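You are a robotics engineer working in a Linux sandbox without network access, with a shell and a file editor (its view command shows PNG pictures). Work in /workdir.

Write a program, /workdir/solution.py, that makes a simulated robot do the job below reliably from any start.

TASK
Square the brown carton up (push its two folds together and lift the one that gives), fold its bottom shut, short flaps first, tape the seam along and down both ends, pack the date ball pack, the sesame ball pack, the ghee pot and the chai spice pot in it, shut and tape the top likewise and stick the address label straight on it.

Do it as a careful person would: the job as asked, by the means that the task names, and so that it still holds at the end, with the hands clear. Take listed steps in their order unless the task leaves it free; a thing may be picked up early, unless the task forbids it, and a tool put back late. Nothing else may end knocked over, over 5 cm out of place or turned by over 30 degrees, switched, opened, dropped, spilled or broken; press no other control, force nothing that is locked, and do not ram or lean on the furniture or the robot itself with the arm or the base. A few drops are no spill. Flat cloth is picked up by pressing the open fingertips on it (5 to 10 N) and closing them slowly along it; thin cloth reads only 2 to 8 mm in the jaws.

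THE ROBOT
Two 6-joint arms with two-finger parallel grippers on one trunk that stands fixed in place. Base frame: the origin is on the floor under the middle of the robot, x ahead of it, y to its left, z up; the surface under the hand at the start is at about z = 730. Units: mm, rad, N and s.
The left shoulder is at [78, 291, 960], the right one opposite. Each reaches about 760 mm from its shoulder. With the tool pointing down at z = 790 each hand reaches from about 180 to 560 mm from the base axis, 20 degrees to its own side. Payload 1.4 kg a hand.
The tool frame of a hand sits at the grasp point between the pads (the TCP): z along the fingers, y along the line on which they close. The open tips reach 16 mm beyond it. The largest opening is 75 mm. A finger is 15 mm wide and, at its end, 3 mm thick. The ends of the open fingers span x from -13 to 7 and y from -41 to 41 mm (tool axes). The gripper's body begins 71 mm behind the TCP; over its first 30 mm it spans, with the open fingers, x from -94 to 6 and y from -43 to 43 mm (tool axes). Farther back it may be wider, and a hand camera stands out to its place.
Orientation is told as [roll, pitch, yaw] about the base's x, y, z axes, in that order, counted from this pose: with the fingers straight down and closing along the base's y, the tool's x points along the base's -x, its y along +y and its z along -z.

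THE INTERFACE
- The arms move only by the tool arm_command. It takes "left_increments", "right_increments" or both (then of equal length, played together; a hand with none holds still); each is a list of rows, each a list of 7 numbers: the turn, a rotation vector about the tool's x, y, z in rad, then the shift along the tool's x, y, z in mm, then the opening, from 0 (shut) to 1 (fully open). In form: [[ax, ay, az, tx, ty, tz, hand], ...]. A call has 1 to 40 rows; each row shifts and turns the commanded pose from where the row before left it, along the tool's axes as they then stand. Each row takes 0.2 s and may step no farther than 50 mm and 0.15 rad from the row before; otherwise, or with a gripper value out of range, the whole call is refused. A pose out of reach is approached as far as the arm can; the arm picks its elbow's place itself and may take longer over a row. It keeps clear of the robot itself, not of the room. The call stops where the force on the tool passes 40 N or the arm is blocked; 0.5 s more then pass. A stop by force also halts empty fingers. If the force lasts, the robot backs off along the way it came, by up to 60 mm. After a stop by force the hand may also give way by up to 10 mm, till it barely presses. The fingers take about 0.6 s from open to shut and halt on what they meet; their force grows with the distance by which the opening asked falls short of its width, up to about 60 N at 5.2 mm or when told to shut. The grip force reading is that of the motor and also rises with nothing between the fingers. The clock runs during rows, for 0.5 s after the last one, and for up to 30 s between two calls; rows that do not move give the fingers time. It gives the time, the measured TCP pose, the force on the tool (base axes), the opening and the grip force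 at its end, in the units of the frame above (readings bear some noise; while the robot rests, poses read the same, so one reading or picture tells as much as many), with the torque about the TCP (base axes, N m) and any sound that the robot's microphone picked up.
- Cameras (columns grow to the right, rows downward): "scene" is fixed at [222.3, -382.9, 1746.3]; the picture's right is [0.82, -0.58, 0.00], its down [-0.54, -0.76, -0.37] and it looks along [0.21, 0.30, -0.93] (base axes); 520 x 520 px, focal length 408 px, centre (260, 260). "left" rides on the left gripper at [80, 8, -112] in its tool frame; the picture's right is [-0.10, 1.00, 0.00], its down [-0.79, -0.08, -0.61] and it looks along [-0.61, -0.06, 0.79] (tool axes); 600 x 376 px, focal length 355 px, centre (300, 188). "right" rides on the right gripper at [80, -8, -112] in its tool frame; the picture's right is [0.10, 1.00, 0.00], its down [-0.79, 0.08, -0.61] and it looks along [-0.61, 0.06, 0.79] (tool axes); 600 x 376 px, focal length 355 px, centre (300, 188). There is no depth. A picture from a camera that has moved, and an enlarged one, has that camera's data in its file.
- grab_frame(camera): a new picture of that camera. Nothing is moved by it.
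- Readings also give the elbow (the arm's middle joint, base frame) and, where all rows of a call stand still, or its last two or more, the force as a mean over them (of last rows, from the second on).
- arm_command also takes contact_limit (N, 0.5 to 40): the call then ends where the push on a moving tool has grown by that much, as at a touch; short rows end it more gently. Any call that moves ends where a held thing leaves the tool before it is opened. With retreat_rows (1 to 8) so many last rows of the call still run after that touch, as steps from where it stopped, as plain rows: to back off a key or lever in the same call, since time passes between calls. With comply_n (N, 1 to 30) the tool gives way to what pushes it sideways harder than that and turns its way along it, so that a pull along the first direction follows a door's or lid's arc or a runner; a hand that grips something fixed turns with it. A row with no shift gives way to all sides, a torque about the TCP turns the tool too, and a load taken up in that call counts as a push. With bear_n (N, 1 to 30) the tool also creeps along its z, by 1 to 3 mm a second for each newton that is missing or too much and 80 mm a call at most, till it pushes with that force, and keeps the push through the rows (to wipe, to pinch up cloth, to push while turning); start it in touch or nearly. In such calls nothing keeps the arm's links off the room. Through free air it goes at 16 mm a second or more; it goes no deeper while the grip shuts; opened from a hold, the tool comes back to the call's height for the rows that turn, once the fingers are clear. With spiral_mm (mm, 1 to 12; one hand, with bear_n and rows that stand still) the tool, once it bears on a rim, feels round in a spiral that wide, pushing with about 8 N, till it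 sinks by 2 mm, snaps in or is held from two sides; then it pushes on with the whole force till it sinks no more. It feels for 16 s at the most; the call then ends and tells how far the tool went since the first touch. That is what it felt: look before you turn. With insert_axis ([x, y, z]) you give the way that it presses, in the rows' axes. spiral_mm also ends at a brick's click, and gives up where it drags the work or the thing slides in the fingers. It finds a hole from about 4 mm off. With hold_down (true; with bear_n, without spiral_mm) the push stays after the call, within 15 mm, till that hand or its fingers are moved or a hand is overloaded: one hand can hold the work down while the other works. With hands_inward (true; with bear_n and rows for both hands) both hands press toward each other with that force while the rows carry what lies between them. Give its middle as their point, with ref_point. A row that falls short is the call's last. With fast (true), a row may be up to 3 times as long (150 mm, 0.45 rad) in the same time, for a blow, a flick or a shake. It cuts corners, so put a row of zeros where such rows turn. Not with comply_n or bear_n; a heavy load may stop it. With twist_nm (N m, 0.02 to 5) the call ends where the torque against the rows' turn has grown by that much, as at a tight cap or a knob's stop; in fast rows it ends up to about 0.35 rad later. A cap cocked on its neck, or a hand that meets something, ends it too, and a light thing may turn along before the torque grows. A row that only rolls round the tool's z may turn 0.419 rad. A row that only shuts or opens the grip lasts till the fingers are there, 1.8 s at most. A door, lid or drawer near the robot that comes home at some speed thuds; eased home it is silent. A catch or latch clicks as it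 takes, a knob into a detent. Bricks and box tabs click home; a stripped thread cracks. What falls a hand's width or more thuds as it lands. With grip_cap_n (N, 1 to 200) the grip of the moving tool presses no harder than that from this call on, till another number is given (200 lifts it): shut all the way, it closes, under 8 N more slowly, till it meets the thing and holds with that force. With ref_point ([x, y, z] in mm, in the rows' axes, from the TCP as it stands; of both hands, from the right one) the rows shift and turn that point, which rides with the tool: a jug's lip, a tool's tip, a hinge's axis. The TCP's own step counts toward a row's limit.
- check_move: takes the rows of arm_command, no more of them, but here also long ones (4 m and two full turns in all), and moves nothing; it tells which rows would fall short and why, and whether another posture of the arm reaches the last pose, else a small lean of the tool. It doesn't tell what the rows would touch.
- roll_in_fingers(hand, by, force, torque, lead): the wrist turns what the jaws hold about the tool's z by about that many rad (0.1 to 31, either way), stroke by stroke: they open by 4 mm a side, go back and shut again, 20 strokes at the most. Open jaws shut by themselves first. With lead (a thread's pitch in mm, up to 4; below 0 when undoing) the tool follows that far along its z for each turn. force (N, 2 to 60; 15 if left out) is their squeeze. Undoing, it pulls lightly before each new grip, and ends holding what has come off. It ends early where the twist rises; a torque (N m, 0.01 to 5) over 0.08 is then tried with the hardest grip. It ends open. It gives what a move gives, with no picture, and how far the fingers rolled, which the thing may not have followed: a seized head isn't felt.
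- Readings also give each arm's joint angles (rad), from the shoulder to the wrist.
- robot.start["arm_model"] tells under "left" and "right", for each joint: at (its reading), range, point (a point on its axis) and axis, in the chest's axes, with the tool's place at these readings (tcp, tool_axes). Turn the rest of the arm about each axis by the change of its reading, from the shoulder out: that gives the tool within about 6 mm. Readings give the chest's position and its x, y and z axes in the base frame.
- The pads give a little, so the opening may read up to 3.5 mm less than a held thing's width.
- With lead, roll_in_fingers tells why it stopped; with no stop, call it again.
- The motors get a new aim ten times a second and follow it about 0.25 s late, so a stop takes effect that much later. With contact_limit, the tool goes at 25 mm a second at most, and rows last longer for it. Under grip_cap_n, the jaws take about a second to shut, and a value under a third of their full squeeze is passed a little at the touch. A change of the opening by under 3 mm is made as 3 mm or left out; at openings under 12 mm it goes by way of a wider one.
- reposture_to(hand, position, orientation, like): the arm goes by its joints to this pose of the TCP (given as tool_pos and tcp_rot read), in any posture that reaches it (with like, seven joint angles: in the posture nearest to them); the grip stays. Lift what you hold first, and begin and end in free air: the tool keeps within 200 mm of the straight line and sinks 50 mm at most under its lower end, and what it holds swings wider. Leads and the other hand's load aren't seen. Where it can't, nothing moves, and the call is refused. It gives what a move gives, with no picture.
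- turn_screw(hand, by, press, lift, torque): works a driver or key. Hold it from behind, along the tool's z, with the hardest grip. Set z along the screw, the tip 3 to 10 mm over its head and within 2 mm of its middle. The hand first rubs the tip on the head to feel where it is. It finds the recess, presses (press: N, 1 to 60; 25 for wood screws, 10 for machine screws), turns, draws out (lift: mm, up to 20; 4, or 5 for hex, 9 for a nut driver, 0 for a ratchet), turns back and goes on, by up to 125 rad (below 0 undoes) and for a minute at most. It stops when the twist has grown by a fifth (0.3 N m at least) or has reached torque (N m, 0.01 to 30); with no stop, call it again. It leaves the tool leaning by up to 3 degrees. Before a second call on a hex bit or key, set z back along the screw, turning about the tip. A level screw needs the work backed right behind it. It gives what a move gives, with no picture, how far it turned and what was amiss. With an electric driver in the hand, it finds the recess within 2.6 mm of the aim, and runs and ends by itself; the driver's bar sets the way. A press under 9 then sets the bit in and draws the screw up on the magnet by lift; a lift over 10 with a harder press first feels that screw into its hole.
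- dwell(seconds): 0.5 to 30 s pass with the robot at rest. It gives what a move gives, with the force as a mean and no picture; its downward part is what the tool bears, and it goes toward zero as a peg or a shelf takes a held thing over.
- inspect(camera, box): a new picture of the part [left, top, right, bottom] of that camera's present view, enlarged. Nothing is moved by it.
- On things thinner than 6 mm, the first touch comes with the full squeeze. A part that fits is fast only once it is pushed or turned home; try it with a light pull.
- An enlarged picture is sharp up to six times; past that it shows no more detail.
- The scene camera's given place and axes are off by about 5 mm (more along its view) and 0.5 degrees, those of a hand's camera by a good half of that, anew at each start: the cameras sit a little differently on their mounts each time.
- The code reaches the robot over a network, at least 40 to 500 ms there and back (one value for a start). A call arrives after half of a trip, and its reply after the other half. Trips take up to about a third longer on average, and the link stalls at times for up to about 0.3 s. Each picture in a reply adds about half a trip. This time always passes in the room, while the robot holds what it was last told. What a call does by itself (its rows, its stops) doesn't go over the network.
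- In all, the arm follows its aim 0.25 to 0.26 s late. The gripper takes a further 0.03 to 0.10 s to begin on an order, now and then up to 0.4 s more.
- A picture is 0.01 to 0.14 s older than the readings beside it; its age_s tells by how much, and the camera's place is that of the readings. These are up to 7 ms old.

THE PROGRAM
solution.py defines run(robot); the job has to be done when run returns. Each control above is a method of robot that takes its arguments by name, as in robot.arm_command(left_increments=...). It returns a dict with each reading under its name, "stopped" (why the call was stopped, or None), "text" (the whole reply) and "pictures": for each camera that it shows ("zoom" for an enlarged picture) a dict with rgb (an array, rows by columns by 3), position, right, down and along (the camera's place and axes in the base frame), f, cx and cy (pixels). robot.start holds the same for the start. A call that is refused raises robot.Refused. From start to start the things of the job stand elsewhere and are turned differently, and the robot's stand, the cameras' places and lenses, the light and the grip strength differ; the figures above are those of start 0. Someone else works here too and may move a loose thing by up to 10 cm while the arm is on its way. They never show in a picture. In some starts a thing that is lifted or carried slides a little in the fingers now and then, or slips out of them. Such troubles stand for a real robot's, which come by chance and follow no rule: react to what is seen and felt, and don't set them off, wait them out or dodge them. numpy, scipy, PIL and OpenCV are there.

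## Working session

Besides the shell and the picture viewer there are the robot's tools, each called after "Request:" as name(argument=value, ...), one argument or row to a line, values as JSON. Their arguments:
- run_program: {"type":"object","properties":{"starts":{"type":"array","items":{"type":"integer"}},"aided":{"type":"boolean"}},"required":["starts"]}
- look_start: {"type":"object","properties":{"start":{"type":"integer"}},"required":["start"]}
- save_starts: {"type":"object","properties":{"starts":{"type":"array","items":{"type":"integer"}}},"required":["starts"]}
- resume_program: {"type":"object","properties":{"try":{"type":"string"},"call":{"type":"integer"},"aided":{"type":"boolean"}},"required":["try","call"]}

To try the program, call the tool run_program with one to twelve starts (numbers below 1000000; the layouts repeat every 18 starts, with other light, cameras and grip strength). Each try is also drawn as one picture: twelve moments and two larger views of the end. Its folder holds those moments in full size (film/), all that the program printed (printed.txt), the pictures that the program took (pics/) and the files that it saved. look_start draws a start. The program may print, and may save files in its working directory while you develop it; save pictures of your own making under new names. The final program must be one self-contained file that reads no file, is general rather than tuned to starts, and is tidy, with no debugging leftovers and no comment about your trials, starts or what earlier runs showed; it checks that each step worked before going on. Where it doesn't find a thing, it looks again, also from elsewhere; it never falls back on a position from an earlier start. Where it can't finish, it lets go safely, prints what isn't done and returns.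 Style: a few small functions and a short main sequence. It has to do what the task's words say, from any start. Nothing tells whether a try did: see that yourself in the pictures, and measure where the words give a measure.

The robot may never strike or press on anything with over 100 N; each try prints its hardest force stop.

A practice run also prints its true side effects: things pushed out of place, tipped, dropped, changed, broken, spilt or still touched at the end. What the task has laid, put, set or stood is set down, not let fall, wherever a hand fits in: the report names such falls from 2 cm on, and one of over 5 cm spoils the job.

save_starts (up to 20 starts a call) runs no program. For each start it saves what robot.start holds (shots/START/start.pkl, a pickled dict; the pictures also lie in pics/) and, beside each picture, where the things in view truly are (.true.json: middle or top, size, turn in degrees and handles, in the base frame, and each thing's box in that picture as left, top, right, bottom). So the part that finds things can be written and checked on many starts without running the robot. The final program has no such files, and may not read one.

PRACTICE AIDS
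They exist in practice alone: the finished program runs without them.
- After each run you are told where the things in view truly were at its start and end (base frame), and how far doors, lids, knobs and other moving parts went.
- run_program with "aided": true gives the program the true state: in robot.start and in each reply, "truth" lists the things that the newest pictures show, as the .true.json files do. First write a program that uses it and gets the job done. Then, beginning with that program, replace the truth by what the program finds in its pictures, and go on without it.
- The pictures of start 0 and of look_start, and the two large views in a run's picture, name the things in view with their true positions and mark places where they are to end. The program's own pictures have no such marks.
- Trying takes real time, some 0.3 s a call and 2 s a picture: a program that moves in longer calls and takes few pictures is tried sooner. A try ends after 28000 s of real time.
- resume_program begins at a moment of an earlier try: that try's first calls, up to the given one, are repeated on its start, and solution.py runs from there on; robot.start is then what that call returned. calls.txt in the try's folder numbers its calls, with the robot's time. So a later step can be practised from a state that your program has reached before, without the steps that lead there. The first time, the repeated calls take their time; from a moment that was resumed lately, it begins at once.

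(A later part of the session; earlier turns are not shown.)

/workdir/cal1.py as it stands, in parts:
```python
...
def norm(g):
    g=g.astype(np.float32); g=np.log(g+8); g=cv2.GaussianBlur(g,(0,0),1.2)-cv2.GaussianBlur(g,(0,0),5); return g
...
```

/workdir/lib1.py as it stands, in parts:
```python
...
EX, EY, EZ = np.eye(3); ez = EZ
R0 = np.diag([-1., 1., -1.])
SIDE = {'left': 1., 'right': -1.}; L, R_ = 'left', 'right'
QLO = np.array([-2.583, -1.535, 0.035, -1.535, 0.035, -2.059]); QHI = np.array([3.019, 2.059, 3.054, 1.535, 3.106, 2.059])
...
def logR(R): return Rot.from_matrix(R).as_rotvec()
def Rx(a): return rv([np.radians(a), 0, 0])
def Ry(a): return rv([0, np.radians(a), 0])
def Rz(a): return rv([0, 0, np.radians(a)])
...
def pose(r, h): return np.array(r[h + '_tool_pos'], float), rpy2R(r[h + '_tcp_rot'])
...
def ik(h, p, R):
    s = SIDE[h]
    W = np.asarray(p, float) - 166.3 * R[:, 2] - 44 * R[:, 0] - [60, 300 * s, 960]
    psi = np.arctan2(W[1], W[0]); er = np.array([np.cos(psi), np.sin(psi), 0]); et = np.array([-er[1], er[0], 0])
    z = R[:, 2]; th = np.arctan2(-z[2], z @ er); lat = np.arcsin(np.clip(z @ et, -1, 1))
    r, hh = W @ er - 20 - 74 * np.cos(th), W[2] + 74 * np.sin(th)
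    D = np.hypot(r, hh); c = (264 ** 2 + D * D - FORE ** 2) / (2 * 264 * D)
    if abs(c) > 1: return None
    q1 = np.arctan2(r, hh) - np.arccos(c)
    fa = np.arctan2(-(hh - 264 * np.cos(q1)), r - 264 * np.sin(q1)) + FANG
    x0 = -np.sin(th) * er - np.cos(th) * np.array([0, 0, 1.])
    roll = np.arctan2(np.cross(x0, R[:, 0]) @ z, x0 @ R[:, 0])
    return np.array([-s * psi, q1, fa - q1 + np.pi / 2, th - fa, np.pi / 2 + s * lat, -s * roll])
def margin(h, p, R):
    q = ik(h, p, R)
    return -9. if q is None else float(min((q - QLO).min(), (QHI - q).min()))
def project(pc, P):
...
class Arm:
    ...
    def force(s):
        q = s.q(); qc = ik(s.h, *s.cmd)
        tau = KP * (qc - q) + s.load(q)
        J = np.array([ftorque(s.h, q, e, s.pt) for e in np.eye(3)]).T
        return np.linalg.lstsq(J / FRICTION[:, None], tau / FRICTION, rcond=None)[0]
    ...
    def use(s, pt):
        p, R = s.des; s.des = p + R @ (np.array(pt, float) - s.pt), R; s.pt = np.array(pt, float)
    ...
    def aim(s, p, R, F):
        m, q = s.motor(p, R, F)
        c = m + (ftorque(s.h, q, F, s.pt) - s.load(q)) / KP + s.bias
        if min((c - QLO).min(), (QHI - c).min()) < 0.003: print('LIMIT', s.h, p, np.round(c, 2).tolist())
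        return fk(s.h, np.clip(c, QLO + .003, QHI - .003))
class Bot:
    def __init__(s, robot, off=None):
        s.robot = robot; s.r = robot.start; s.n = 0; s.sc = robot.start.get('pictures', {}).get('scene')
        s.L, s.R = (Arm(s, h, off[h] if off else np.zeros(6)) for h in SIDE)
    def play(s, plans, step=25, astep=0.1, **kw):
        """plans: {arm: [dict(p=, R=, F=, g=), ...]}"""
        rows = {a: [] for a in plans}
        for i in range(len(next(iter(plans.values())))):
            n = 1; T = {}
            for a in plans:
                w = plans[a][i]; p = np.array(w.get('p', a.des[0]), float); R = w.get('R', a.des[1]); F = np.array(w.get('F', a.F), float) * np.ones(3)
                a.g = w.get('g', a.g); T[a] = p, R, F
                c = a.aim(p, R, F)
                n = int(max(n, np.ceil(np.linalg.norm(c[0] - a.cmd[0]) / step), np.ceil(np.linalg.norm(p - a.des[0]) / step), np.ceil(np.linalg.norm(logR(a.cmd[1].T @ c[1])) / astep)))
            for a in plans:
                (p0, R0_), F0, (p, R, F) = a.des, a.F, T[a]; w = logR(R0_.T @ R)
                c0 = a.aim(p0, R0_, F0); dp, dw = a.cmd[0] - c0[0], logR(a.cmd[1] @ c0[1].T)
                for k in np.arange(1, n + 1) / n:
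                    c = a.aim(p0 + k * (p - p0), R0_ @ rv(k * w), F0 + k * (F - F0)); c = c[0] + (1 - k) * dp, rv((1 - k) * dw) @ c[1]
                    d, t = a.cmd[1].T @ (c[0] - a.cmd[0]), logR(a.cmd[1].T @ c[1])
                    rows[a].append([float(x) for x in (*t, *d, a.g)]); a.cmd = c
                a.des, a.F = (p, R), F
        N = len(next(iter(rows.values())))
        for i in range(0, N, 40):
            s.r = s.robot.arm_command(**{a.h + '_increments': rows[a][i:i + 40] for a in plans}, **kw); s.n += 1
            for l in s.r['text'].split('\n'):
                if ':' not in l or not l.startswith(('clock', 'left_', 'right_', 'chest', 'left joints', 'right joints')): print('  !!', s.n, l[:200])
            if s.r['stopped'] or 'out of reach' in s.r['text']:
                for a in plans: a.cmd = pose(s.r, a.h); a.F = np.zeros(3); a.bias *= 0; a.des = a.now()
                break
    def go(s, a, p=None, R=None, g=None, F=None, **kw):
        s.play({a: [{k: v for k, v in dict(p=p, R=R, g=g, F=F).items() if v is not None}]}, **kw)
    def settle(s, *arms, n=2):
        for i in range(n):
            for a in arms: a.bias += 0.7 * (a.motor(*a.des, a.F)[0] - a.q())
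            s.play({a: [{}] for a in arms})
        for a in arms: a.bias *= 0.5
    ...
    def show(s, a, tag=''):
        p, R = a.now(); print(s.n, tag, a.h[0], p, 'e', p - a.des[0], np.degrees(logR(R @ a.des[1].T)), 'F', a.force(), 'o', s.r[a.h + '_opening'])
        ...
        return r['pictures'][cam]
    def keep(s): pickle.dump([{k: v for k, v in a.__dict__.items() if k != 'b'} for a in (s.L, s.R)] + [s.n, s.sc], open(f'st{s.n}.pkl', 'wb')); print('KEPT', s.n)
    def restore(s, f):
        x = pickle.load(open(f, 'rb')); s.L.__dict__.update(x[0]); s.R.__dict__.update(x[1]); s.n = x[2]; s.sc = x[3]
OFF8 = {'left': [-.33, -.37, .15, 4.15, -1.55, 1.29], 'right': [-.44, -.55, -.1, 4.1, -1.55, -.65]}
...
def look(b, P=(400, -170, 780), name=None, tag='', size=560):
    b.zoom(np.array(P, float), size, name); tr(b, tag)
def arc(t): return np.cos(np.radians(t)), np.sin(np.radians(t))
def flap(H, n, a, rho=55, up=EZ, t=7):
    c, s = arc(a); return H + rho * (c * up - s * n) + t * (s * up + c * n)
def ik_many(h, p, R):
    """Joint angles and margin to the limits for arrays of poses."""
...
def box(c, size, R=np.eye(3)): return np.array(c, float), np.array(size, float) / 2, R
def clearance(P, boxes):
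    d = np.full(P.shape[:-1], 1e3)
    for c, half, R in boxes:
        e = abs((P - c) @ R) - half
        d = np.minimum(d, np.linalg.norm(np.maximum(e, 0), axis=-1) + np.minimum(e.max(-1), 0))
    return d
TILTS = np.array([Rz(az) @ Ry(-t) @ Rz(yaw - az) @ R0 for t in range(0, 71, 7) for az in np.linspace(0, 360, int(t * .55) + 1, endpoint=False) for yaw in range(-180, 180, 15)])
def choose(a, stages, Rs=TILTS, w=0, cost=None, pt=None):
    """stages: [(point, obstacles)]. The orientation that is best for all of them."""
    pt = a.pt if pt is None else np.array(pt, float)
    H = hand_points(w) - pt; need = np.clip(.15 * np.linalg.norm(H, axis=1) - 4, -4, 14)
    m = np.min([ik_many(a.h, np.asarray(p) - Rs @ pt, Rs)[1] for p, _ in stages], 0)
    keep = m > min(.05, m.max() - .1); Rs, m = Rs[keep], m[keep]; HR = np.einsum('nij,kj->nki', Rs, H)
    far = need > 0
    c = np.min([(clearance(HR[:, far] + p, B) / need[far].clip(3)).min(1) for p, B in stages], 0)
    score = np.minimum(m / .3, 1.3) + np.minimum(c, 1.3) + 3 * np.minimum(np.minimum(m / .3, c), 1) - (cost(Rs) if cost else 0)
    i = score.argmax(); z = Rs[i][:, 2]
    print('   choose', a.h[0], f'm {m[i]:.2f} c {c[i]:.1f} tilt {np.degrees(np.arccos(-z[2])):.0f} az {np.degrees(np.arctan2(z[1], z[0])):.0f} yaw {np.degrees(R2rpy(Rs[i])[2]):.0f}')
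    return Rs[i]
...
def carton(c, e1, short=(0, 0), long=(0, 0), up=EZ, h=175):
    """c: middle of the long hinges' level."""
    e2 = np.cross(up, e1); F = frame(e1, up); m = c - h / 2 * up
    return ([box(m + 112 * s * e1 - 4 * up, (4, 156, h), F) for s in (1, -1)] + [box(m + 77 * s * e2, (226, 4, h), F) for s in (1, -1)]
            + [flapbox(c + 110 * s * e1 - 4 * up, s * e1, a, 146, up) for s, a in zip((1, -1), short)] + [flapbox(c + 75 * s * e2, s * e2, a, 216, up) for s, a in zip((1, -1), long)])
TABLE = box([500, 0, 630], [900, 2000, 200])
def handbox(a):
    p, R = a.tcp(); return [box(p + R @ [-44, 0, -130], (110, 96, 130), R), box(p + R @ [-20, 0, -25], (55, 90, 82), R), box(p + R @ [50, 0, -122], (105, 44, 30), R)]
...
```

```bash
cd /workdir && grep -v LIMIT runs/029_start8/printed.txt | head -40; ls runs/029_start8/film
```

```text
42  r [ 382.9 -144.5  889.6] e [ 0.  -0.5  1.6] [ 0.1  0.1 -0. ] F [  1.2   0.1 -13.3] o 74.9
  T  C[387, -124, 732] y-102 t0 bB0 bT-1 bW91 fB0 lB0 lT1 lW89 rB-0 rT-0 rW89
[-0.57, -0.39, -0.04, 0.16]
47  l [306.7  50.9 756.7] e [-10.1  17.4 -27.3] [ 7.9 37.7 21.8] F [0.4 0.7 0.6] o 0.0
KEPT 47
48  l [305.2  12.6 763.1] e [ -4.4  12.9 -20.9] [ 5.7 27.3 15.8] F [0.3 0.2 0.3] o 0.0
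  T 10 C[387, -124, 732] y-102 t0 bB0 bT-1 bW91 fB0 lB0 lT1 lW89 rB-0 rT-0 rW89
50  l [306.6   2.6 764.9] e [ -2.7  12.5 -19.1] [ 5.2 25.  14.6] F [ 0.4 -0.8 -0.2] o 0.0
  T 20 C[387, -124, 732] y-102 t0 bB0 bT-1 bW91 fB0 lB0 lT1 lW89 rB-0 rT-0 rW89
52  l [308.   -3.7 763.1] e [ -2.5  15.8 -20.9] [ 5.5 23.3 14.2] F [ 0.2 -2.3 -0.8] o 0.0
  T 30 C[387, -124, 732] y-102 t0 bB0 bT-1 bW91 fB0 lB3 lT1 lW89 rB-0 rT-0 rW89
54  l [316.7 -13.8 750.7] e [ -7.1  31.  -33.3] [ 8.4 22.8 14.6] F [ 1.3 -8.7 -2.6] o 0.0
  T 60 C[387, -124, 732] y-102 t0 bB0 bT-1 bW91 fB0 lB15 lT1 lW89 rB-0 rT-0 rW89
56  l [345.6 -51.5 772. ] e [ -2.5   8.5 -12. ] [1.6 5.5 2.4] F [ 1.5 -2.9 -0.4] o 0.0
  T 90 C[389, -174, 732] y-93 t0 bB0 bT-1 bW72 fB0 lB3 lT1 lW108 rB-0 rT-0 rW108
58  l [360.  -58.5 776.7] e [-2.3  3.9 -7.3] [ 1.5 -0.3 -0.9] F [ 0.5 -0.5  0.7] o 0.0
  T 105 C[391, -185, 732] y-94 t0 bB0 bT-1 bW68 fB0 lB3 lT1 lW112 rB-0 rT-0 rW112
60  l [373.4 -59.6 781.2] e [-3.2  1.5 -2.8] [ 2.5 -4.6 -3.8] F [ 1.4 -1.4 -0. ] o 0.0
  T 120 C[390, -190, 732] y-95 t0 bB0 bT-1 bW66 fB0 lB3 lT1 lW114 rB-0 rT-0 rW114
62  l [347.8 -57.9 777.4] e [-0.3  2.1 -6.6] [0.3 3.6 2.4] F [-1.4  2.5  1.5] o 0.0
  T 90 C[391, -193, 732] y-93 t0 bB0 bT-1 bW66 fB0 lB3 lT1 lW114 rB-0 rT-0 rW114
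64  l [333.9 -47.7 772.4] e [ -1.1   6.2 -11.6] [ 1.2 10.8  6.3] F [-0.3  0.7  0.2] o 0.0
  T 75 C[391, -193, 732] y-93 t0 bB0 bT-1 bW65 fB0 lB3 lT1 lW115 rB-0 rT-0 rW115
66  l [307.5  -9.1 764.2] e [ -3.1  10.4 -19.8] [ 5.2 22.9 13.3] F [-0.2  2.   1.9] o 0.0
  T 30 C[391, -193, 732] y-93 t0 bB0 bT-1 bW65 fT0 lB3 lT1 lW115 rB-0 rT-0 rW115
KEPT 67
00_69s.png
01_74s.png
02_74s.png
03_83s.png
04_89s.png
05_89s.png
06_94s.png
07_94s.png
08_100s.png
09_107s.png
10_107s.png
11_107s.png
```

View /workdir/runs/029_start8/film.png

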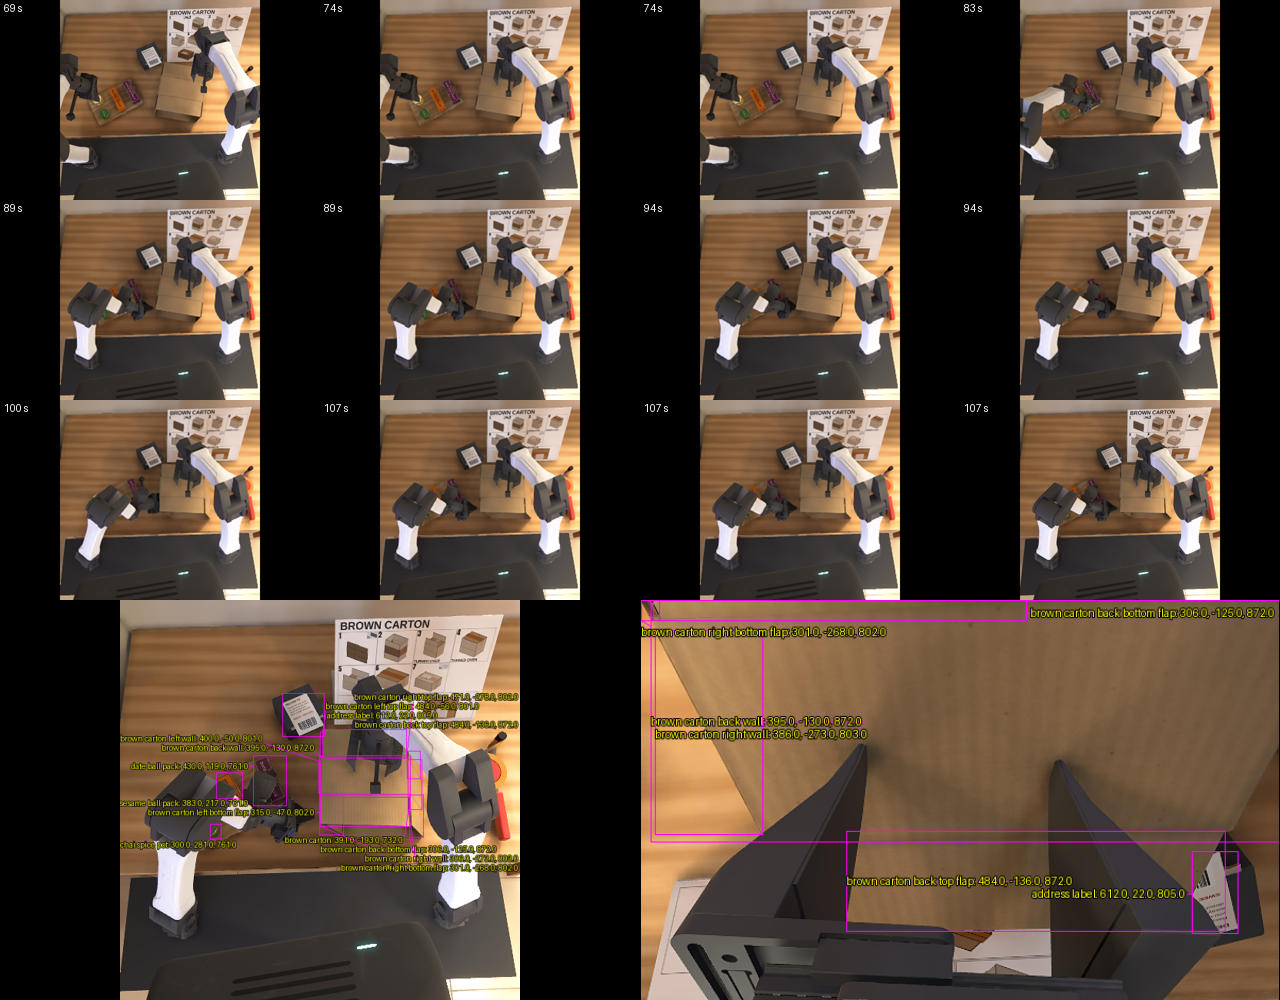

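```bash
cd /workdir && python3 - <<'EOF'
s=open('lib1.py').read()
s=s.replace("""    c = np.min([(clearance(HR[:, far] + p, B) / need[far].clip(3)).min(1) for p, B in stages], 0)
""","""    c = np.min([(clearance(HR[:, far] + p, B) / need[far].clip(3)).min(1) for p, B in stages], 0)
    for p, B in stages: c = np.minimum(c, (clearance(wrist_points(a.h, np.asarray(p) - Rs @ pt, Rs), B + [PLATE]).min(1) - 40) / 15)
""")
s=s.replace("def choose(a,","""def wrist_points(h, p, R):
    W = p - 166.3 * R[..., 2] - 44 * R[..., 0]; er = (W - [60, 300 * SIDE[h], 0]) * [1, 1, 0]; er /= np.linalg.norm(er, axis=-1, keepdims=True)
    d = (R[..., 2] * er).sum(-1, keepdims=True) * er + R[..., 2] * EZ; d /= np.linalg.norm(d, axis=-1, keepdims=True)
    return np.stack([W, W - 74 * d], -2)
PLATE = box([0, 0, 800], [320, 920, 200])
def choose(a,""")
s=s.replace("""print('LIMIT', s.h, p, np.round(c, 2).tolist())""","""s.b.limit = (s.h, p, np.round(c, 2).tolist())""")
s=s.replace("""        N = len(next(iter(rows.values())))
""","""        N = len(next(iter(rows.values())))
        if s.limit: print('LIMIT', *s.limit); s.limit = None
""")
s=s.replace("s.robot = robot; s.r = robot.start; s.n = 0;","s.robot = robot; s.r = robot.start; s.n = 0; s.limit = None;")
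open('lib1.py','w').write(s)
EOF
cat > t.py <<'EOF'
exec(open('lib1.py').read())
class A: h='left'; pt=np.array([-3,0,16.])
e1 = Rz(78) @ EX; up = Rz(168) @ EX; m = np.array([387, -124.5, 809.]); c = m + 50.5 * up
G = [TABLE, box([376, 231, 757], (170, 270, 54), Rz(-153)), box(m+[0,-20,200],(200,100,240))]
for z in (-40,-20,0,20):
  P = lambda t: flap(c + 110 * e1 - 4 * up + z * ez, e1, t, 58, up)
  for T in ((0,45),(0,45,90),(0,45,90,120)):
    R = choose(A, [(P(t), G + carton(c, e1, (t, 0), up=up)) for t in T])
EOF
python3 t.py
```

```text
   choose l m 0.47 c 1.4 tilt 56 az -70 yaw 9
   choose l m 0.36 c 0.3 tilt 49 az -53 yaw 42
   choose l m 0.12 c 0.2 tilt 56 az -81 yaw -168
   choose l m 0.51 c 1.3 tilt 63 az -82 yaw -3
   choose l m 0.36 c 0.3 tilt 49 az -53 yaw 42
   choose l m 0.46 c 0.0 tilt 42 az -45 yaw -135
   choose l m 0.51 c 1.3 tilt 63 az -82 yaw -3
   choose l m 0.33 c 0.6 tilt 49 az -67 yaw -152
   choose l m 0.38 c 0.0 tilt 35 az -54 yaw -149
   choose l m 0.46 c 1.4 tilt 56 az -93 yaw 17
   choose l m 0.24 c 0.4 tilt 70 az -83 yaw -170
   choose l m 0.59 c 0.0 tilt 42 az -75 yaw -128
```

```bash
cd /workdir && cat > exp.py <<'EOF'
def run(robot):
    b = Bot(robot, OFF8); b.restore('/workdir/runs/022_start8/st37.pkl'); l, r = b.L, b.R
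    e1 = Rz(78) @ EX; up = Rz(168) @ EX; m = np.array([387, -124.5, 809.]); c = m + 50.5 * up
    l.use([-3, 0, 16]); r.use([-3, 0, 16])
    top = m + 20 * e1 + 79 * ez
    b.go(r, top + 25 * ez, Rz(-12) @ R0, 1); b.settle(r); b.go(r, top + 2 * ez, step=4); b.go(r, top, F=-22 * ez, step=3); b.show(r); look(b)
    G = [TABLE, box([376, 231, 757], (170, 270, 54), Rz(-153))] + handbox(r)
    P = lambda t: flap(c + 110 * e1 - 4 * up - 15 * ez, e1, t, 60, up)
    R = choose(l, [(P(t), G + carton(c, e1, (t, 0), up=up)) for t in (0, 30, 60)])
    b.go(l, P(0) + 45 * e1 + 100 * ez, R, 0); b.go(l, P(0) + 25 * e1); b.settle(l); b.show(l); b.keep()
    for A in ((-10, 0, 10), (20,), (30,), (40,), (50,), (60,), (70,), (60,), (50,), (40,), (30,), (20,), (0,)):
        b.play({l: [dict(p=P(t)) for t in A]}, step=4); b.show(l); look(b, tag=A[-1], name=f'f{b.n}')
    b.keep()
EOF
cat lib1.py exp.py > solution.py
```

```text
(no output)
```

Request:
resume_program(
  try="022_start8",
  call=37,
  aided=true,
)

```text
start 8: the program ran to its end; ended at 110 s after 36 calls; force stops 0; side effects: post carton back is still touched; picture: runs/030_start8/film.png
truly, at the start (base frame, mm): brown carton middle [397.0, -88.0, 732.0], turned -104.0 degrees; date ball pack middle [422.0, 142.0, 761.0], turned -153.0 degrees; brown carton inside top [354.0, -77.0, 808.0], turned -104.0 degrees; sesame ball pack middle [383.0, 217.0, 761.0], turned -153.0 degrees; ghee pot middle [380.0, 322.0, 763.0], turned -153.0 degrees; chai spice pot middle [300.0, 281.0, 761.0], turned -153.0 degrees; address label middle [612.0, 22.0, 805.0], turned -66.0 degrees; order board middle [376.0, 231.0, 736.0], turned -153.0 degrees; brown carton front bottom flap middle [311.0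, -66.0, 732.0], turned to 0.0 degrees (shut 90.0, open 0.0); brown carton left bottom flap middle [323.0, -33.0, 738.0], turned to 0.0 degrees (shut 90.0, open 0.0); brown carton left wall middle [405.0, -54.0, 738.0], turned to 2.0 degrees (shut 90.0, open 0.0); brown carton back bottom flap middle [273.0, -211.0, 741.0], turned to 0.0 degrees (shut 90.0, open 0.0); brown carton back wall middle [360.0, -233.0, 741.0], turned to 178.0 degrees (shut 90.0, open 0.0); brown carton left top flap middle [488.0, -75.0, 738.0], turned to 0.0 degrees (shut 90.0, open 0.0); brown carton front top flap middle [483.0, -110.0, 732.0], turned to 0.0 degrees (shut 90.0, open 0.0); brown carton back top flap middle [446.0, -255.0, 741.0], turned to 0.0 degrees (shut 90.0, open 0.0)
truly, at the end (base frame, mm): brown carton middle [387.0, -124.0, 732.0], turned -102.0 degrees; date ball pack middle [422.0, 142.0, 761.0], turned -153.0 degrees; sesame ball pack middle [383.0, 217.0, 761.0], turned -153.0 degrees; ghee pot middle [380.0, 322.0, 763.0], turned -153.0 degrees; chai spice pot middle [300.0, 281.0, 761.0], turned -153.0 degrees; address label middle [612.0, 22.0, 805.0], turned -66.0 degrees; brown carton back wall middle [387.0, -127.0, 885.0], turned to 91.4 degrees (shut 90.0, open 0.0); brown carton left bottom flap middle [327.0, -16.0, 808.0], turned to 27.0 degrees (shut 90.0, open 0.0); brown carton back top flap middle [474.0, -145.0, 886.0], turned to -0.8 degrees (shut 90.0, open 0.0); brown carton left wall middle [410.0, -16.0, 809.0], turned to 88.6 degrees (shut 90.0, open 0.0); brown carton back bottom flap middle [300.0, -109.0, 885.0], turned to 0.0 degrees (shut 90.0, open 0.0); brown carton left top flap middle [493.0, -34.0, 809.0], turned to 1.3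 degrees (shut 90.0, open 0.0); brown carton front bottom flap middle [300.0, -105.0, 732.0], turned to 0.1 degrees (shut 90.0, open 0.0); brown carton right wall middle [364.0, -235.0, 809.0], turned to 88.6 degrees (shut 90.0, open 0.0); brown carton right top flap middle [447.0, -252.0, 808.0], turned to -0.0 degrees (shut 90.0, open 0.0); brown carton right bottom flap middle [281.0, -217.0, 808.0], turned to -0.0 degrees (shut 90.0, open 0.0)
truly, parts that move: brown carton front bottom flap turns from 90 (shut) to 0 (open) degrees: 0 at the start, 0 to 0.1 on the way, 0.1 at the end; brown carton left bottom flap turns from 90 (shut) to 0 (open) degrees: 0 at the start, 0 to 55.7 on the way, 27 at the end; brown carton left wall turns from 90 (shut) to 0 (open) degrees: 2 at the start, 2 to 89.1 on the way, 88.6 at the end; brown carton back bottom flap turns from 90 (shut) to 0 (open) degrees: 0 at the start, 0 to 0 on the way, 0 at the end; brown carton back wall turns from 90 (shut) to 0 (open) degrees: 178 at the start, 90.9 to 178 on the way, 91.4 at the end; brown carton left top flap turns from 90 (shut) to 0 (open) degrees: 0 at the start, 0 to 1.3 on the way, 1.3 at the end; brown carton front top flap turns from 90 (shut) to 0 (open) degrees: 0 at the start, 0 to 0 on the way, 0 at the end; brown carton back top flap turns from 90 (shut) to 0 (open) degrees: 0 at the start, -0.8 to 0 on the way, -0.8 at the end
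42  r [ 391.4 -103.8  891.1] e [0.2 1.1 3.1] [ 0.5 -0.3  0.1] F [  2.1   0.1 -23.3] o 74.9
  T  C[387, -124, 732] y-102 t0 bB0 bT-1 bW91 fB0 lB0 lT1 lW89 rB-0 rT-0 rW89
   choose l m 0.42 c 1.1 tilt 63 az -72 yaw 17
47  l [311.9  37.2 792.7] e [-0.5  0.7 -1.3] [0.1 0.3 0. ] F [ 0.6 -1.6 -0.2] o 0.0
KEPT 47
48  l [304.3   2.5 792.8] e [-0.4  0.6 -1.2] [ 0.   0.2 -0. ] F [ 0.3 -0.9 -0.3] o 0.0
  T 10 C[387, -124, 732] y-102 t0 bB0 bT-1 bW91 fB0 lB0 lT1 lW89 rB-0 rT-0 rW89
50  l [307.3  -4.2 790.4] e [ 3.3  4.5 -3.6] [0.8 0.1 1.2] F [-0.1 -3.  -0.4] o 0.0
  T 20 C[387, -124, 732] y-102 t0 bB0 bT-1 bW91 fB0 lB7 lT1 lW89 rB-0 rT-0 rW89
52  l [307.1  -9.8 784.8] e [ 1.9  9.3 -9.2] [1.9 0.7 1.6] F [ 0.2 -5.4 -0.7] o 0.0
  T 30 C[387, -124, 732] y-102 t0 bB0 bT-1 bW91 fB0 lB14 lT1 lW89 rB-0 rT-0 rW89
54  l [303.  -18.9 782.2] e [ -5.2  10.3 -11.8] [2.3 1.7 0.9] F [ 0.7 -5.1 -0.3] o 0.0
  T 40 C[387, -124, 732] y-102 t0 bB0 bT-1 bW91 fB0 lB24 lT1 lW89 rB-0 rT-0 rW89
56  l [303.  -25.6 777.3] e [ -9.8  13.  -16.7] [2.9 3.4 0.4] F [ 1.8 -6.7 -0.7] o 0.0
  T 50 C[387, -124, 732] y-102 t0 bB0 bT-1 bW91 fB0 lB30 lT1 lW89 rB-0 rT-0 rW89
58  l [303.8 -34.4 775.1] e [-15.3  12.8 -18.9] [ 3.2  4.1 -0.4] F [ 2.3 -5.6  0.2] o 0.0
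  T 60 C[387, -124, 732] y-102 t0 bB0 bT-1 bW91 fB0 lB43 lT1 lW89 rB-0 rT-0 rW89
60  l [308.5 -43.7 776. ] e [-18.2  10.7 -18. ] [ 2.9  4.3 -1.3] F [ 2.8 -4.7  0.4] o 0.0
  T 70 C[387, -124, 732] y-102 t0 bB0 bT-1 bW91 fB0 lB56 lT1 lW89 rB-0 rT-0 rW89
62  l [305.2 -42.4 778.3] e [-13.9   4.8 -15.7] [ 2.1  3.3 -1.3] F [ 1.8 -0.3  1.8] o 0.0
  T 60 C[387, -124, 732] y-102 t0 bB0 bT-1 bW91 fB0 lB52 lT1 lW89 rB-0 rT-0 rW89
64  l [305.  -34.7 782.4] e [ -7.8   3.9 -11.6] [ 1.4  2.5 -0.5] F [ 1.2 -0.8  0.8] o 0.0
  T 50 C[387, -124, 732] y-102 t0 bB0 bT-1 bW91 fB0 lB44 lT1 lW89 rB-0 rT-0 rW89
66  l [304.5 -27.7 786. ] e [-3.6  1.6 -8. ] [0.9 1.6 0.2] F [-0.1  1.3  1.2] o 0.0
  T 40 C[387, -124, 732] y-102 t0 bB0 bT-1 bW91 fB0 lB36 lT1 lW89 rB-0 rT-0 rW89
68  l [304.1 -20.8 790.6] e [-1.1 -1.7 -3.4] [0.1 0.6 0.3] F [-0.9  3.4  1.2] o 0.0
  T 30 C[387, -124, 732] y-102 t0 bB0 bT-1 bW91 fB0 lB27 lT1 lW89 rB-0 rT-0 rW89
70  l [304.1 -10.4 791.7] e [ 0.1 -1.7 -2.3] [-0.2  0.5  0.3] F [-0.7  2.5  0.5] o 0.0
  T 20 C[387, -124, 732] y-102 t0 bB0 bT-1 bW91 fB0 lB27 lT1 lW89 rB-0 rT-0 rW89
72  l [307.1  10.4 792.6] e [-0.  -1.6 -1.4] [-0.   0.3  0.1] F [-0.6  2.3  0.8] o 0.0
  T 0 C[387, -124, 732] y-102 t0 bB0 bT-1 bW91 fB0 lB27 lT1 lW89 rB-0 rT-0 rW89
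KEPT 73
```

```bash
cd /workdir
cat >> lib1.py <<'EOF'
def normal(n, a, up=EZ): c, s = arc(a); return s * up + c * n
def press_on(b, a, P, R, f, g=1):
    b.go(a, P + 25 * EZ, R, g); b.settle(a, n=1); b.go(a, P + 2 * EZ, step=5); b.go(a, P, F=-f * EZ, step=3)
def lift_off(b, a, d=40): b.go(a, F=0, step=4); b.go(a, a.des[0] + d * EZ)
EOF
cat > exp.py <<'EOF'
def run(robot):
    b = Bot(robot, OFF8); b.restore('/workdir/runs/030_start8/st47.pkl'); l, r = b.L, b.R
    e1 = Rz(78) @ EX; up = Rz(168) @ EX; m = np.array([387, -124.5, 809.]); c = m + 50.5 * up
    G = [TABLE, box([376, 231, 757], (170, 270, 54), Rz(-153)), box([400, -520, 760], (320, 130, 70))]
    def fold(a, s):
        P = lambda t: flap(c + 112 * s * e1 - 4 * up - 15 * ez, s * e1, t, 55, up, 2)
        b.play({a: [dict(p=P(t), F=-np.interp(t, (0, 15), (0, 4.5)) * normal(s * e1, t, up)) for t in (0, 15, 30, 45, 60, 75)]}, step=5); b.show(a); look(b)
        b.play({a: [dict(p=P(t), F=0) for t in (60, 40, 20, 0)] + [dict(p=P(0) + 30 * s * e1), dict(p=P(0) + 45 * s * e1 + 130 * ez)]}, step=15); look(b)
    fold(l, 1); lift_off(b, r, 60); b.go(r, [300, -330, 980])
    top = m - 0 * e1 + 79 * ez
    press_on(b, l, top, Rz(-45) @ Ry(-20) @ R0, 22); b.show(l)
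    P = lambda t: flap(c - 112 * e1 - 4 * up - 15 * ez, -e1, t, 55, up, 2)
    R = choose(r, [(P(t), G + handbox(l) + carton(c, e1, (0, t), up=up)) for t in (0, 35, 70)])
    b.go(r, P(0) - 45 * e1 + 120 * ez, R, 0); b.go(r, P(0) - 25 * e1); b.settle(r); b.show(r)
    fold(r, -1); lift_off(b, l, 60); b.keep()
    S = ((l, 1), (r, -1)); G = Rz(-12); P = m + 36 * up
    for a, s in S: a.use([3, -3 * s, 16])
    b.play({a: [dict(p=P + 160 * s * e1 + 150 * ez, R=G @ Rz(8 * s) @ Rx(-35 * s) @ Ry(-15) @ R0, g=0), dict(p=P + 135 * s * e1)] for a, s in S}); b.settle(l, r)
    def at(P, f, w=114): return {a: [dict(p=P + w * s * e1, F=-f * s * e1)] for a, s in S}
    b.play(at(P, 0), step=4); b.play(at(P, 5), step=3); b.show(l); b.show(r); b.keep()
    for dz in (30, 60, 100):
        b.play(at(P + dz * ez + 0.2 * dz * EX, 5), step=6); look(b)
    b.play(at(P + 100 * ez + 20 * EX, 3), step=6); look(b, name='h'); b.keep()
EOF
cat lib1.py exp.py > solution.py
```

```text
(no output)
```

Request:
resume_program(
  try="030_start8",
  call=47,
  aided=true,
)

```text
start 8: the program crashed; ended at 149 s after 21 calls; force stops 0; side effects: post carton back is still touched; picture: runs/031_start8/film.png
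truly, at the start (base frame, mm): brown carton middle [397.0, -88.0, 732.0], turned -104.0 degrees; date ball pack middle [422.0, 142.0, 761.0], turned -153.0 degrees; brown carton inside top [354.0, -77.0, 808.0], turned -104.0 degrees; sesame ball pack middle [383.0, 217.0, 761.0], turned -153.0 degrees; ghee pot middle [380.0, 322.0, 763.0], turned -153.0 degrees; chai spice pot middle [300.0, 281.0, 761.0], turned -153.0 degrees; address label middle [612.0, 22.0, 805.0], turned -66.0 degrees; order board middle [376.0, 231.0, 736.0], turned -153.0 degrees; brown carton front bottom flap middle [311.0, -66.0, 732.0], turned to 0.0 degrees (shut 90.0, open 0.0); brown carton left bottom flap middle [323.0, -33.0, 738.0], turned to 0.0 degrees (shut 90.0, open 0.0); brown carton left wall middle [405.0, -54.0, 738.0], turned to 2.0 degrees (shut 90.0, open 0.0); brown carton back bottom flap middle [273.0, -211.0, 741.0], turned to 0.0 degrees (shut 90.0, open 0.0); brown carton back wall middle [360.0, -233.0, 741.0], turned to 178.0 degrees (shut 90.0, open 0.0); brown carton left top flap middle [488.0, -75.0, 738.0], turned to 0.0 degrees (shut 90.0, open 0.0); brown carton front top flap middle [483.0, -110.0, 732.0], turned to 0.0 degrees (shut 90.0, open 0.0); brown carton back top flap middle [446.0, -255.0, 741.0], turned to 0.0 degrees (shut 90.0, open 0.0)
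truly, at the end (base frame, mm): brown carton middle [393.0, -124.0, 732.0], turned -100.0 degrees; date ball pack middle [422.0, 142.0, 761.0], turned -153.0 degrees; sesame ball pack middle [383.0, 217.0, 761.0], turned -153.0 degrees; ghee pot middle [380.0, 322.0, 763.0], turned -153.0 degrees; chai spice pot middle [300.0, 281.0, 761.0], turned -153.0 degrees; address label middle [612.0, 22.0, 805.0], turned -66.0 degrees; brown carton back wall middle [392.0, -133.0, 885.0], turned to 93.3 degrees (shut 90.0, open 0.0); brown carton back top flap middle [479.0, -148.0, 886.0], turned to -0.7 degrees (shut 90.0, open 0.0); brown carton back bottom flap middle [304.0, -117.0, 886.0], turned to -1.3 degrees (shut 90.0, open 0.0); brown carton left wall middle [412.0, -18.0, 809.0], turned to 86.7 degrees (shut 90.0, open 0.0); brown carton right bottom flap middle [303.0, -201.0, 810.0], turned to 40.4 degrees (shut 90.0, open 0.0); brown carton left bottom flap middle [332.0, -27.0, 807.0], turned to 36.5 degrees (shut 90.0, open 0.0); brown carton right wall middle [373.0, -239.0, 808.0], turned to 86.7 degrees (shut 90.0, open 0.0); brown carton left top flap middle [496.0, -34.0, 809.0], turned to 1.2 degrees (shut 90.0, open 0.0); brown carton right top flap middle [457.0, -254.0, 808.0], turned to -0.0 degrees (shut 90.0, open 0.0); brown carton front bottom flap middle [306.0, -109.0, 732.0], turned to 0.1 degrees (shut 90.0, open 0.0)
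truly, parts that move: brown carton front bottom flap turns from 90 (shut) to 0 (open) degrees: 0 at the start, 0 to 0.1 on the way, 0.1 at the end; brown carton left bottom flap turns from 90 (shut) to 0 (open) degrees: 0 at the start, 0 to 72.8 on the way, 36.5 at the end; brown carton left wall turns from 90 (shut) to 0 (open) degrees: 2 at the start, 2 to 89.5 on the way, 86.7 at the end; brown carton back bottom flap turns from 90 (shut) to 0 (open) degrees: 0 at the start, -1.3 to 0 on the way, -1.3 at the end; brown carton back wall turns from 90 (shut) to 0 (open) degrees: 178 at the start, 90.5 to 178 on the way, 93.3 at the end; brown carton left top flap turns from 90 (shut) to 0 (open) degrees: 0 at the start, 0 to 1.3 on the way, 1.2 at the end; brown carton front top flap turns from 90 (shut) to 0 (open) degrees: 0 at the start, 0 to 0 on the way, 0 at the end; brown carton back top flap turns from 90 (shut) to 0 (open) degrees: 0 at the start, -0.8 to 0 on the way, -0.7 at the end
48  l [325.  -41.9 781.9] e [-13.1  11.5 -12.1] [ 1.8  3.  -0.3] F [ 6.3 -8.8 -1.8] o 0.0
  T  C[389, -125, 732] y-102 t0 bB0 bT-1 bW92 fB0 lB73 lT1 lW88 rB-0 rT-0 rW88
  T  C[389, -125, 732] y-102 t0 bB0 bT-1 bW92 fB0 lB37 lT1 lW88 rB-0 rT-0 rW88
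59  l [ 386.2 -133.4  894.6] e [-0.8 -8.9  6.6] [-1.9  0.1 -0.2] F [  2.3  -0.8 -22.6] o 74.9
   choose r m 0.22 c 0.7 tilt 63 az 72 yaw -101
63  r [ 258.8 -239.8  793.3] e [ 0.  -0.4 -0.7] [-0. -0. -0.] F [-1.1 -2.1  1. ] o 0.0
64  r [ 304.7 -170.8  793.4] e [-8.7 -1.2 -0.6] [ 0.4  1.4 -0. ] F [10.9  7.3 -1.5] o 0.0
  T  C[393, -124, 732] y-100 t0 bB-1 bT-1 bW90 fB0 lB36 lT1 lW90 rB79 rT-0 rW90
  T  C[393, -124, 732] y-100 t0 bB-1 bT-1 bW91 fB0 lB36 lT1 lW89 rB40 rT-0 rW89
Traceback (most recent call last):
  File "solution.py", line 250, in run
    fold(r, -1); lift_off(b, l, 60); b.keep()
                 ~~~~~~~~^^^^^^^^^^
  File "solution.py", line 235, in lift_off
    def lift_off(b, a, d=40): b.go(a, F=0, step=4); b.go(a, a.des[0] + d * EZ)
                                                    ~~~~^^^^^^^^^^^^^^^^^^^^^^
  File "solution.py", line 132, in go
    s.play({a: [{k: v for k, v in dict(p=p, R=R, g=g, F=F).items() if v is not None}]}, **kw)
    ~~~~~~^^^^^^^^^^^^^^^^^^^^^^^^^^^^^^^^^^^^^^^^^^^^^^^^^^^^^^^^^^^^^^^^^^^^^^^^^^^^^^^^^^^
  File "solution.py", line 112, in play
    c = a.aim(p, R, F)
  File "solution.py", line 96, in aim
    m, q = s.motor(p, R, F)
           ~~~~~~~^^^^^^^^^
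  File "solution.py", line 93, in motor
    if q is None: raise ValueError(f'unreachable {s.h} {p}')
                  ^^^^^^^^^^^^^^^^^^^^^^^^^^^^^^^^^^^^^^^^^^
ValueError: unreachable left [ 387.  -124.5  948. ]
```

```bash
cd /workdir && python3 - <<'EOF'
s=open('lib1.py').read()
s=s.replace("    if abs(c) > 1: return None\n    q1 = np.arctan2(r, hh) - np.arccos(c)","    q1 = np.arctan2(r, hh) - np.arccos(np.clip(c, -1, .9995))")
s=s.replace("""    q = ik(h, p, R)
    return -9. if q is None else float(min((q - QLO).min(), (QHI - q).min()))""","""    return float(ik_many(h, np.array(p, float), R)[1])""")
s=s.replace("""                break
    def go(""","""                break
        s.keep(False)
    def go(""")
s=s.replace("def keep(s): pickle.dump([{k: v for k, v in a.__dict__.items() if k != 'b'} for a in (s.L, s.R)] + [s.n, s.sc], open(f'st{s.n}.pkl', 'wb')); print('KEPT', s.n)",
"""def keep(s, say=True):
        pickle.dump([{k: v for k, v in a.__dict__.items() if k != 'b'} for a in (s.L, s.R)] + [s.n, {k: (v if k != 'rgb' else np.zeros((520, 520, 0))) for k, v in s.sc.items()}], open(f'st{s.n}.pkl', 'wb'))
        if say: print('KEPT', s.n)""")
open('lib1.py','w').write(s)
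e=open('exp.py').read()
e=e.replace("top = m - 0 * e1 + 79 * ez\n    press_on(b, l, top, Rz(-45) @ Ry(-20) @ R0, 22)","top = m + 10 * e1 + 79 * ez\n    press_on(b, l, top, Rz(-50) @ Ry(-35) @ R0, 22)")
open('exp.py','w').write(e)
EOF
cat lib1.py exp.py > solution.py
```

```text
(no output)
```

Request:
resume_program(
  try="030_start8",
  call=47,
  aided=true,
)

```text
start 8: the program ran to its end; ended at 167 s after 35 calls; force stops 0; side effects: post carton right bottom is still touched; post carton back bottom is still touched; post carton does not stay where it was left; picture: runs/032_start8/film.png
truly, at the start (base frame, mm): brown carton middle [397.0, -88.0, 732.0], turned -104.0 degrees; date ball pack middle [422.0, 142.0, 761.0], turned -153.0 degrees; brown carton inside top [354.0, -77.0, 808.0], turned -104.0 degrees; sesame ball pack middle [383.0, 217.0, 761.0], turned -153.0 degrees; ghee pot middle [380.0, 322.0, 763.0], turned -153.0 degrees; chai spice pot middle [300.0, 281.0, 761.0], turned -153.0 degrees; address label middle [612.0, 22.0, 805.0], turned -66.0 degrees; order board middle [376.0, 231.0, 736.0], turned -153.0 degrees; brown carton front bottom flap middle [311.0, -66.0, 732.0], turned to 0.0 degrees (shut 90.0, open 0.0); brown carton left bottom flap middle [323.0, -33.0, 738.0], turned to 0.0 degrees (shut 90.0, open 0.0); brown carton left wall middle [405.0, -54.0, 738.0], turned to 2.0 degrees (shut 90.0, open 0.0); brown carton back bottom flap middle [273.0, -211.0, 741.0], turned to 0.0 degrees (shut 90.0, open 0.0); brown carton back wall middle [360.0, -233.0, 741.0], turned to 178.0 degrees (shut 90.0, open 0.0); brown carton left top flap middle [488.0, -75.0, 738.0], turned to 0.0 degrees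 (shut 90.0, open 0.0); brown carton front top flap middle [483.0, -110.0, 732.0], turned to 0.0 degrees (shut 90.0, open 0.0); brown carton back top flap middle [446.0, -255.0, 741.0], turned to 0.0 degrees (shut 90.0, open 0.0)
truly, at the end (base frame, mm): brown carton middle [425.0, -102.0, 760.0], turned -106.0 degrees; date ball pack middle [422.0, 142.0, 761.0], turned -153.0 degrees; brown carton inside top [401.0, -96.0, 845.0], turned -106.0 degrees; sesame ball pack middle [383.0, 217.0, 761.0], turned -153.0 degrees; ghee pot middle [380.0, 322.0, 763.0], turned -153.0 degrees; chai spice pot middle [300.0, 281.0, 761.0], turned -153.0 degrees; address label middle [615.0, 24.0, 819.0], turned -66.0 degrees; brown carton left bottom flap middle [392.0, -9.0, 850.0], turned to 35.9 degrees (shut 90.0, open 0.0); brown carton right bottom flap middle [330.0, -200.0, 854.0], turned to 1.4 degrees (shut 90.0, open 0.0); brown carton right wall middle [410.0, -224.0, 834.0], turned to 83.0 degrees (shut 90.0, open 0.0); brown carton back bottom flap middle [372.0, -106.0, 930.0], turned to -0.0 degrees (shut 90.0, open 0.0); brown carton left wall middle [471.0, -9.0, 835.0], turned to 83.0 degrees (shut 90.0, open 0.0); brown carton back wall middle [455.0, -130.0, 908.0], turned to 97.0 degrees (shut 90.0, open 0.0); brown carton right top flap middle [489.0, -246.0, 814.0], turned to -0.0 degrees (shut 90.0, open 0.0); brown carton front bottom flap middle [342.0, -79.0, 780.0], turned to -2.0 degrees (shut 90.0, open 0.0); brown carton left top flap middle [550.0, -32.0, 814.0], turned to 1.2 degrees (shut 90.0, open 0.0)
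truly, parts that move: brown carton front bottom flap turns from 90 (shut) to 0 (open) degrees: 0 at the start, -3 to 0.1 on the way, -2 at the end; brown carton left bottom flap turns from 90 (shut) to 0 (open) degrees: 0 at the start, 0 to 72.7 on the way, 35.9 at the end; brown carton left wall turns from 90 (shut) to 0 (open) degrees: 2 at the start, 2 to 88.9 on the way, 83 at the end; brown carton back bottom flap turns from 90 (shut) to 0 (open) degrees: 0 at the start, 0 to 0 on the way, -0 at the end; brown carton back wall turns from 90 (shut) to 0 (open) degrees: 178 at the start, 91.1 to 178 on the way, 97 at the end; brown carton left top flap turns from 90 (shut) to 0 (open) degrees: 0 at the start, 0 to 1.3 on the way, 1.2 at the end; brown carton front top flap turns from 90 (shut) to 0 (open) degrees: 0 at the start, 0 to 1.4 on the way, 1.4 at the end; brown carton back top flap turns from 90 (shut) to 0 (open) degrees: 0 at the start, -0.8 to 0 on the way, -0.7 at the end
48  l [325.3 -41.8 780.6] e [-12.7  11.6 -13.4] [ 1.9  3.1 -0.2] F [ 6.2 -8.4 -1.5] o 0.0
  T  C[389, -125, 732] y-102 t0 bB0 bT-1 bW92 fB0 fT0 lB73 lT1 lW88 rB-0 rT-0 rW88
  T  C[389, -125, 732] y-102 t0 bB0 bT-1 bW92 fB0 fT0 lB37 lT1 lW88 rB-0 rT-0 rW88
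  !! 59 stops so far: 1
  !! 59 stopped in row 17 (left hand): the arm was blocked (hand on something outside); the commanded pose is now the measured one
59  l [ 389.4 -129.5  895.4] e [0. 0. 0.] [0. 0. 0.] F [ 0.1  0.  -0. ] o 74.9
   choose r m 0.22 c 0.7 tilt 63 az 72 yaw -101
  !! 60 stops so far: 1
  !! 61 stops so far: 1
  !! 62 stops so far: 1
  !! 63 stops so far: 1
63  r [ 259.4 -240.1  793.5] e [ 0.6 -0.8 -0.5] [-0.1 -0.   0.1] F [-2.7 -4.   2.2] o 0.0
  !! 64 stops so far: 1
64  r [ 324.9 -175.4  793.7] e [11.6 -5.9 -0.3] [-0.7 -2.1 -0.8] F [ 2.5  1.1 -0.1] o 0.0
  T  C[427, -73, 733] y-109 t1 bB0 bT-1 bW98 fB-3 fT1 lB36 lT1 lW82 rB2 rT-0 rW82
  !! 66 stops so far: 1
  T  C[427, -73, 733] y-109 t1 bB0 bT-1 bW98 fB-3 fT1 lB36 lT1 lW82 rB1 rT-0 rW82
  !! 68 stops so far: 1
  !! 69 stops so far: 1
KEPT 69
  !! 70 stops so far: 1
  !! 71 stops so far: 1
  !! 72 stops so far: 1
  !! 73 stops so far: 1
  !! 74 stops so far: 1
74  l [361.7 -17.1 816.7] e [-13.8 -11.6   7.7] [-2.6  1.9 -2.4] F [ 1.9 -5.6 -1.8] o 0.0
74  r [ 326.  -214.4  815. ] e [-2.1 14.2  6. ] [ 3.8 -0.4  1.8] F [-1.  -0.9  1.6] o 0.0
KEPT 74
  !! 75 stops so far: 1
  T  C[439, -113, 734] y-109 t2 bB0 bT-1 bW97 fB-2 fT1 lB36 lT1 lW83 rB1 rT-0 rW83
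  !! 77 stops so far: 1
  T  C[433, -108, 747] y-108 t8 bB0 bT-1 bW97 fB-2 fT1 lB36 lT1 lW83 rB1 rT-0 rW83
  !! 79 stops so far: 1
  T  C[417, -105, 772] y-107 t18 bB0 bT-1 bW97 fB-2 fT1 lB36 lT1 lW83 rB1 rT-0 rW83
  !! 81 stops so far: 1
  T  C[425, -102, 760] y-106 t14 bB-0 bT-1 bW97 fB-2 fT1 lB36 lT1 lW83 rB1 rT-0 rW83
KEPT 82
```

```bash
cd /workdir && sed -i "s/'left joints', 'right joints'))/'left joints', 'right joints', 'stops so far'))/" lib1.py && cat > exp.py <<'EOF'
def run(robot):
    b = Bot(robot, OFF8); b.restore('/workdir/runs/022_start8/st37.pkl'); l, r = b.L, b.R
    r.use([-3, 0, 16]); P = np.array([440, -350, 731.])
    b.go(r, [400, -350, 960], Ry(-35) @ R0, 0)
    for tilt, step, f in ((35, 3, 30), (35, 6, 30), (35, 15, 30), (50, 3, 30), (50, 10, 30), (20, 2, 32)):
        b.go(r, P + 20 * ez, Ry(-tilt) @ R0); b.go(r, P, step=5); c0 = r.cmd; c1 = r.aim(P, r.des[1], -f * ez)
        b.go(r, F=-f * ez, step=step)
        print(tilt, step, 'full ramp', np.linalg.norm(c1[0] - c0[0]).round(), np.degrees(logR(c1[1] @ c0[1].T)), 'F', b.r['right_force']); b.go(r, F=0)
    b.go(r, P + 40 * ez, Ry(-35) @ R0); b.go(r, P, step=5)
    for f in range(8, 40, 4):
        b.go(r, F=-f * ez, step=3); print(f, np.linalg.norm(r.cmd[0] - pose(b.r, 'right')[0]).round(), b.r['right_force'], r.force())
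        if b.r['stopped']: break
EOF
cat lib1.py exp.py > solution.py
```

```text
(no output)
```

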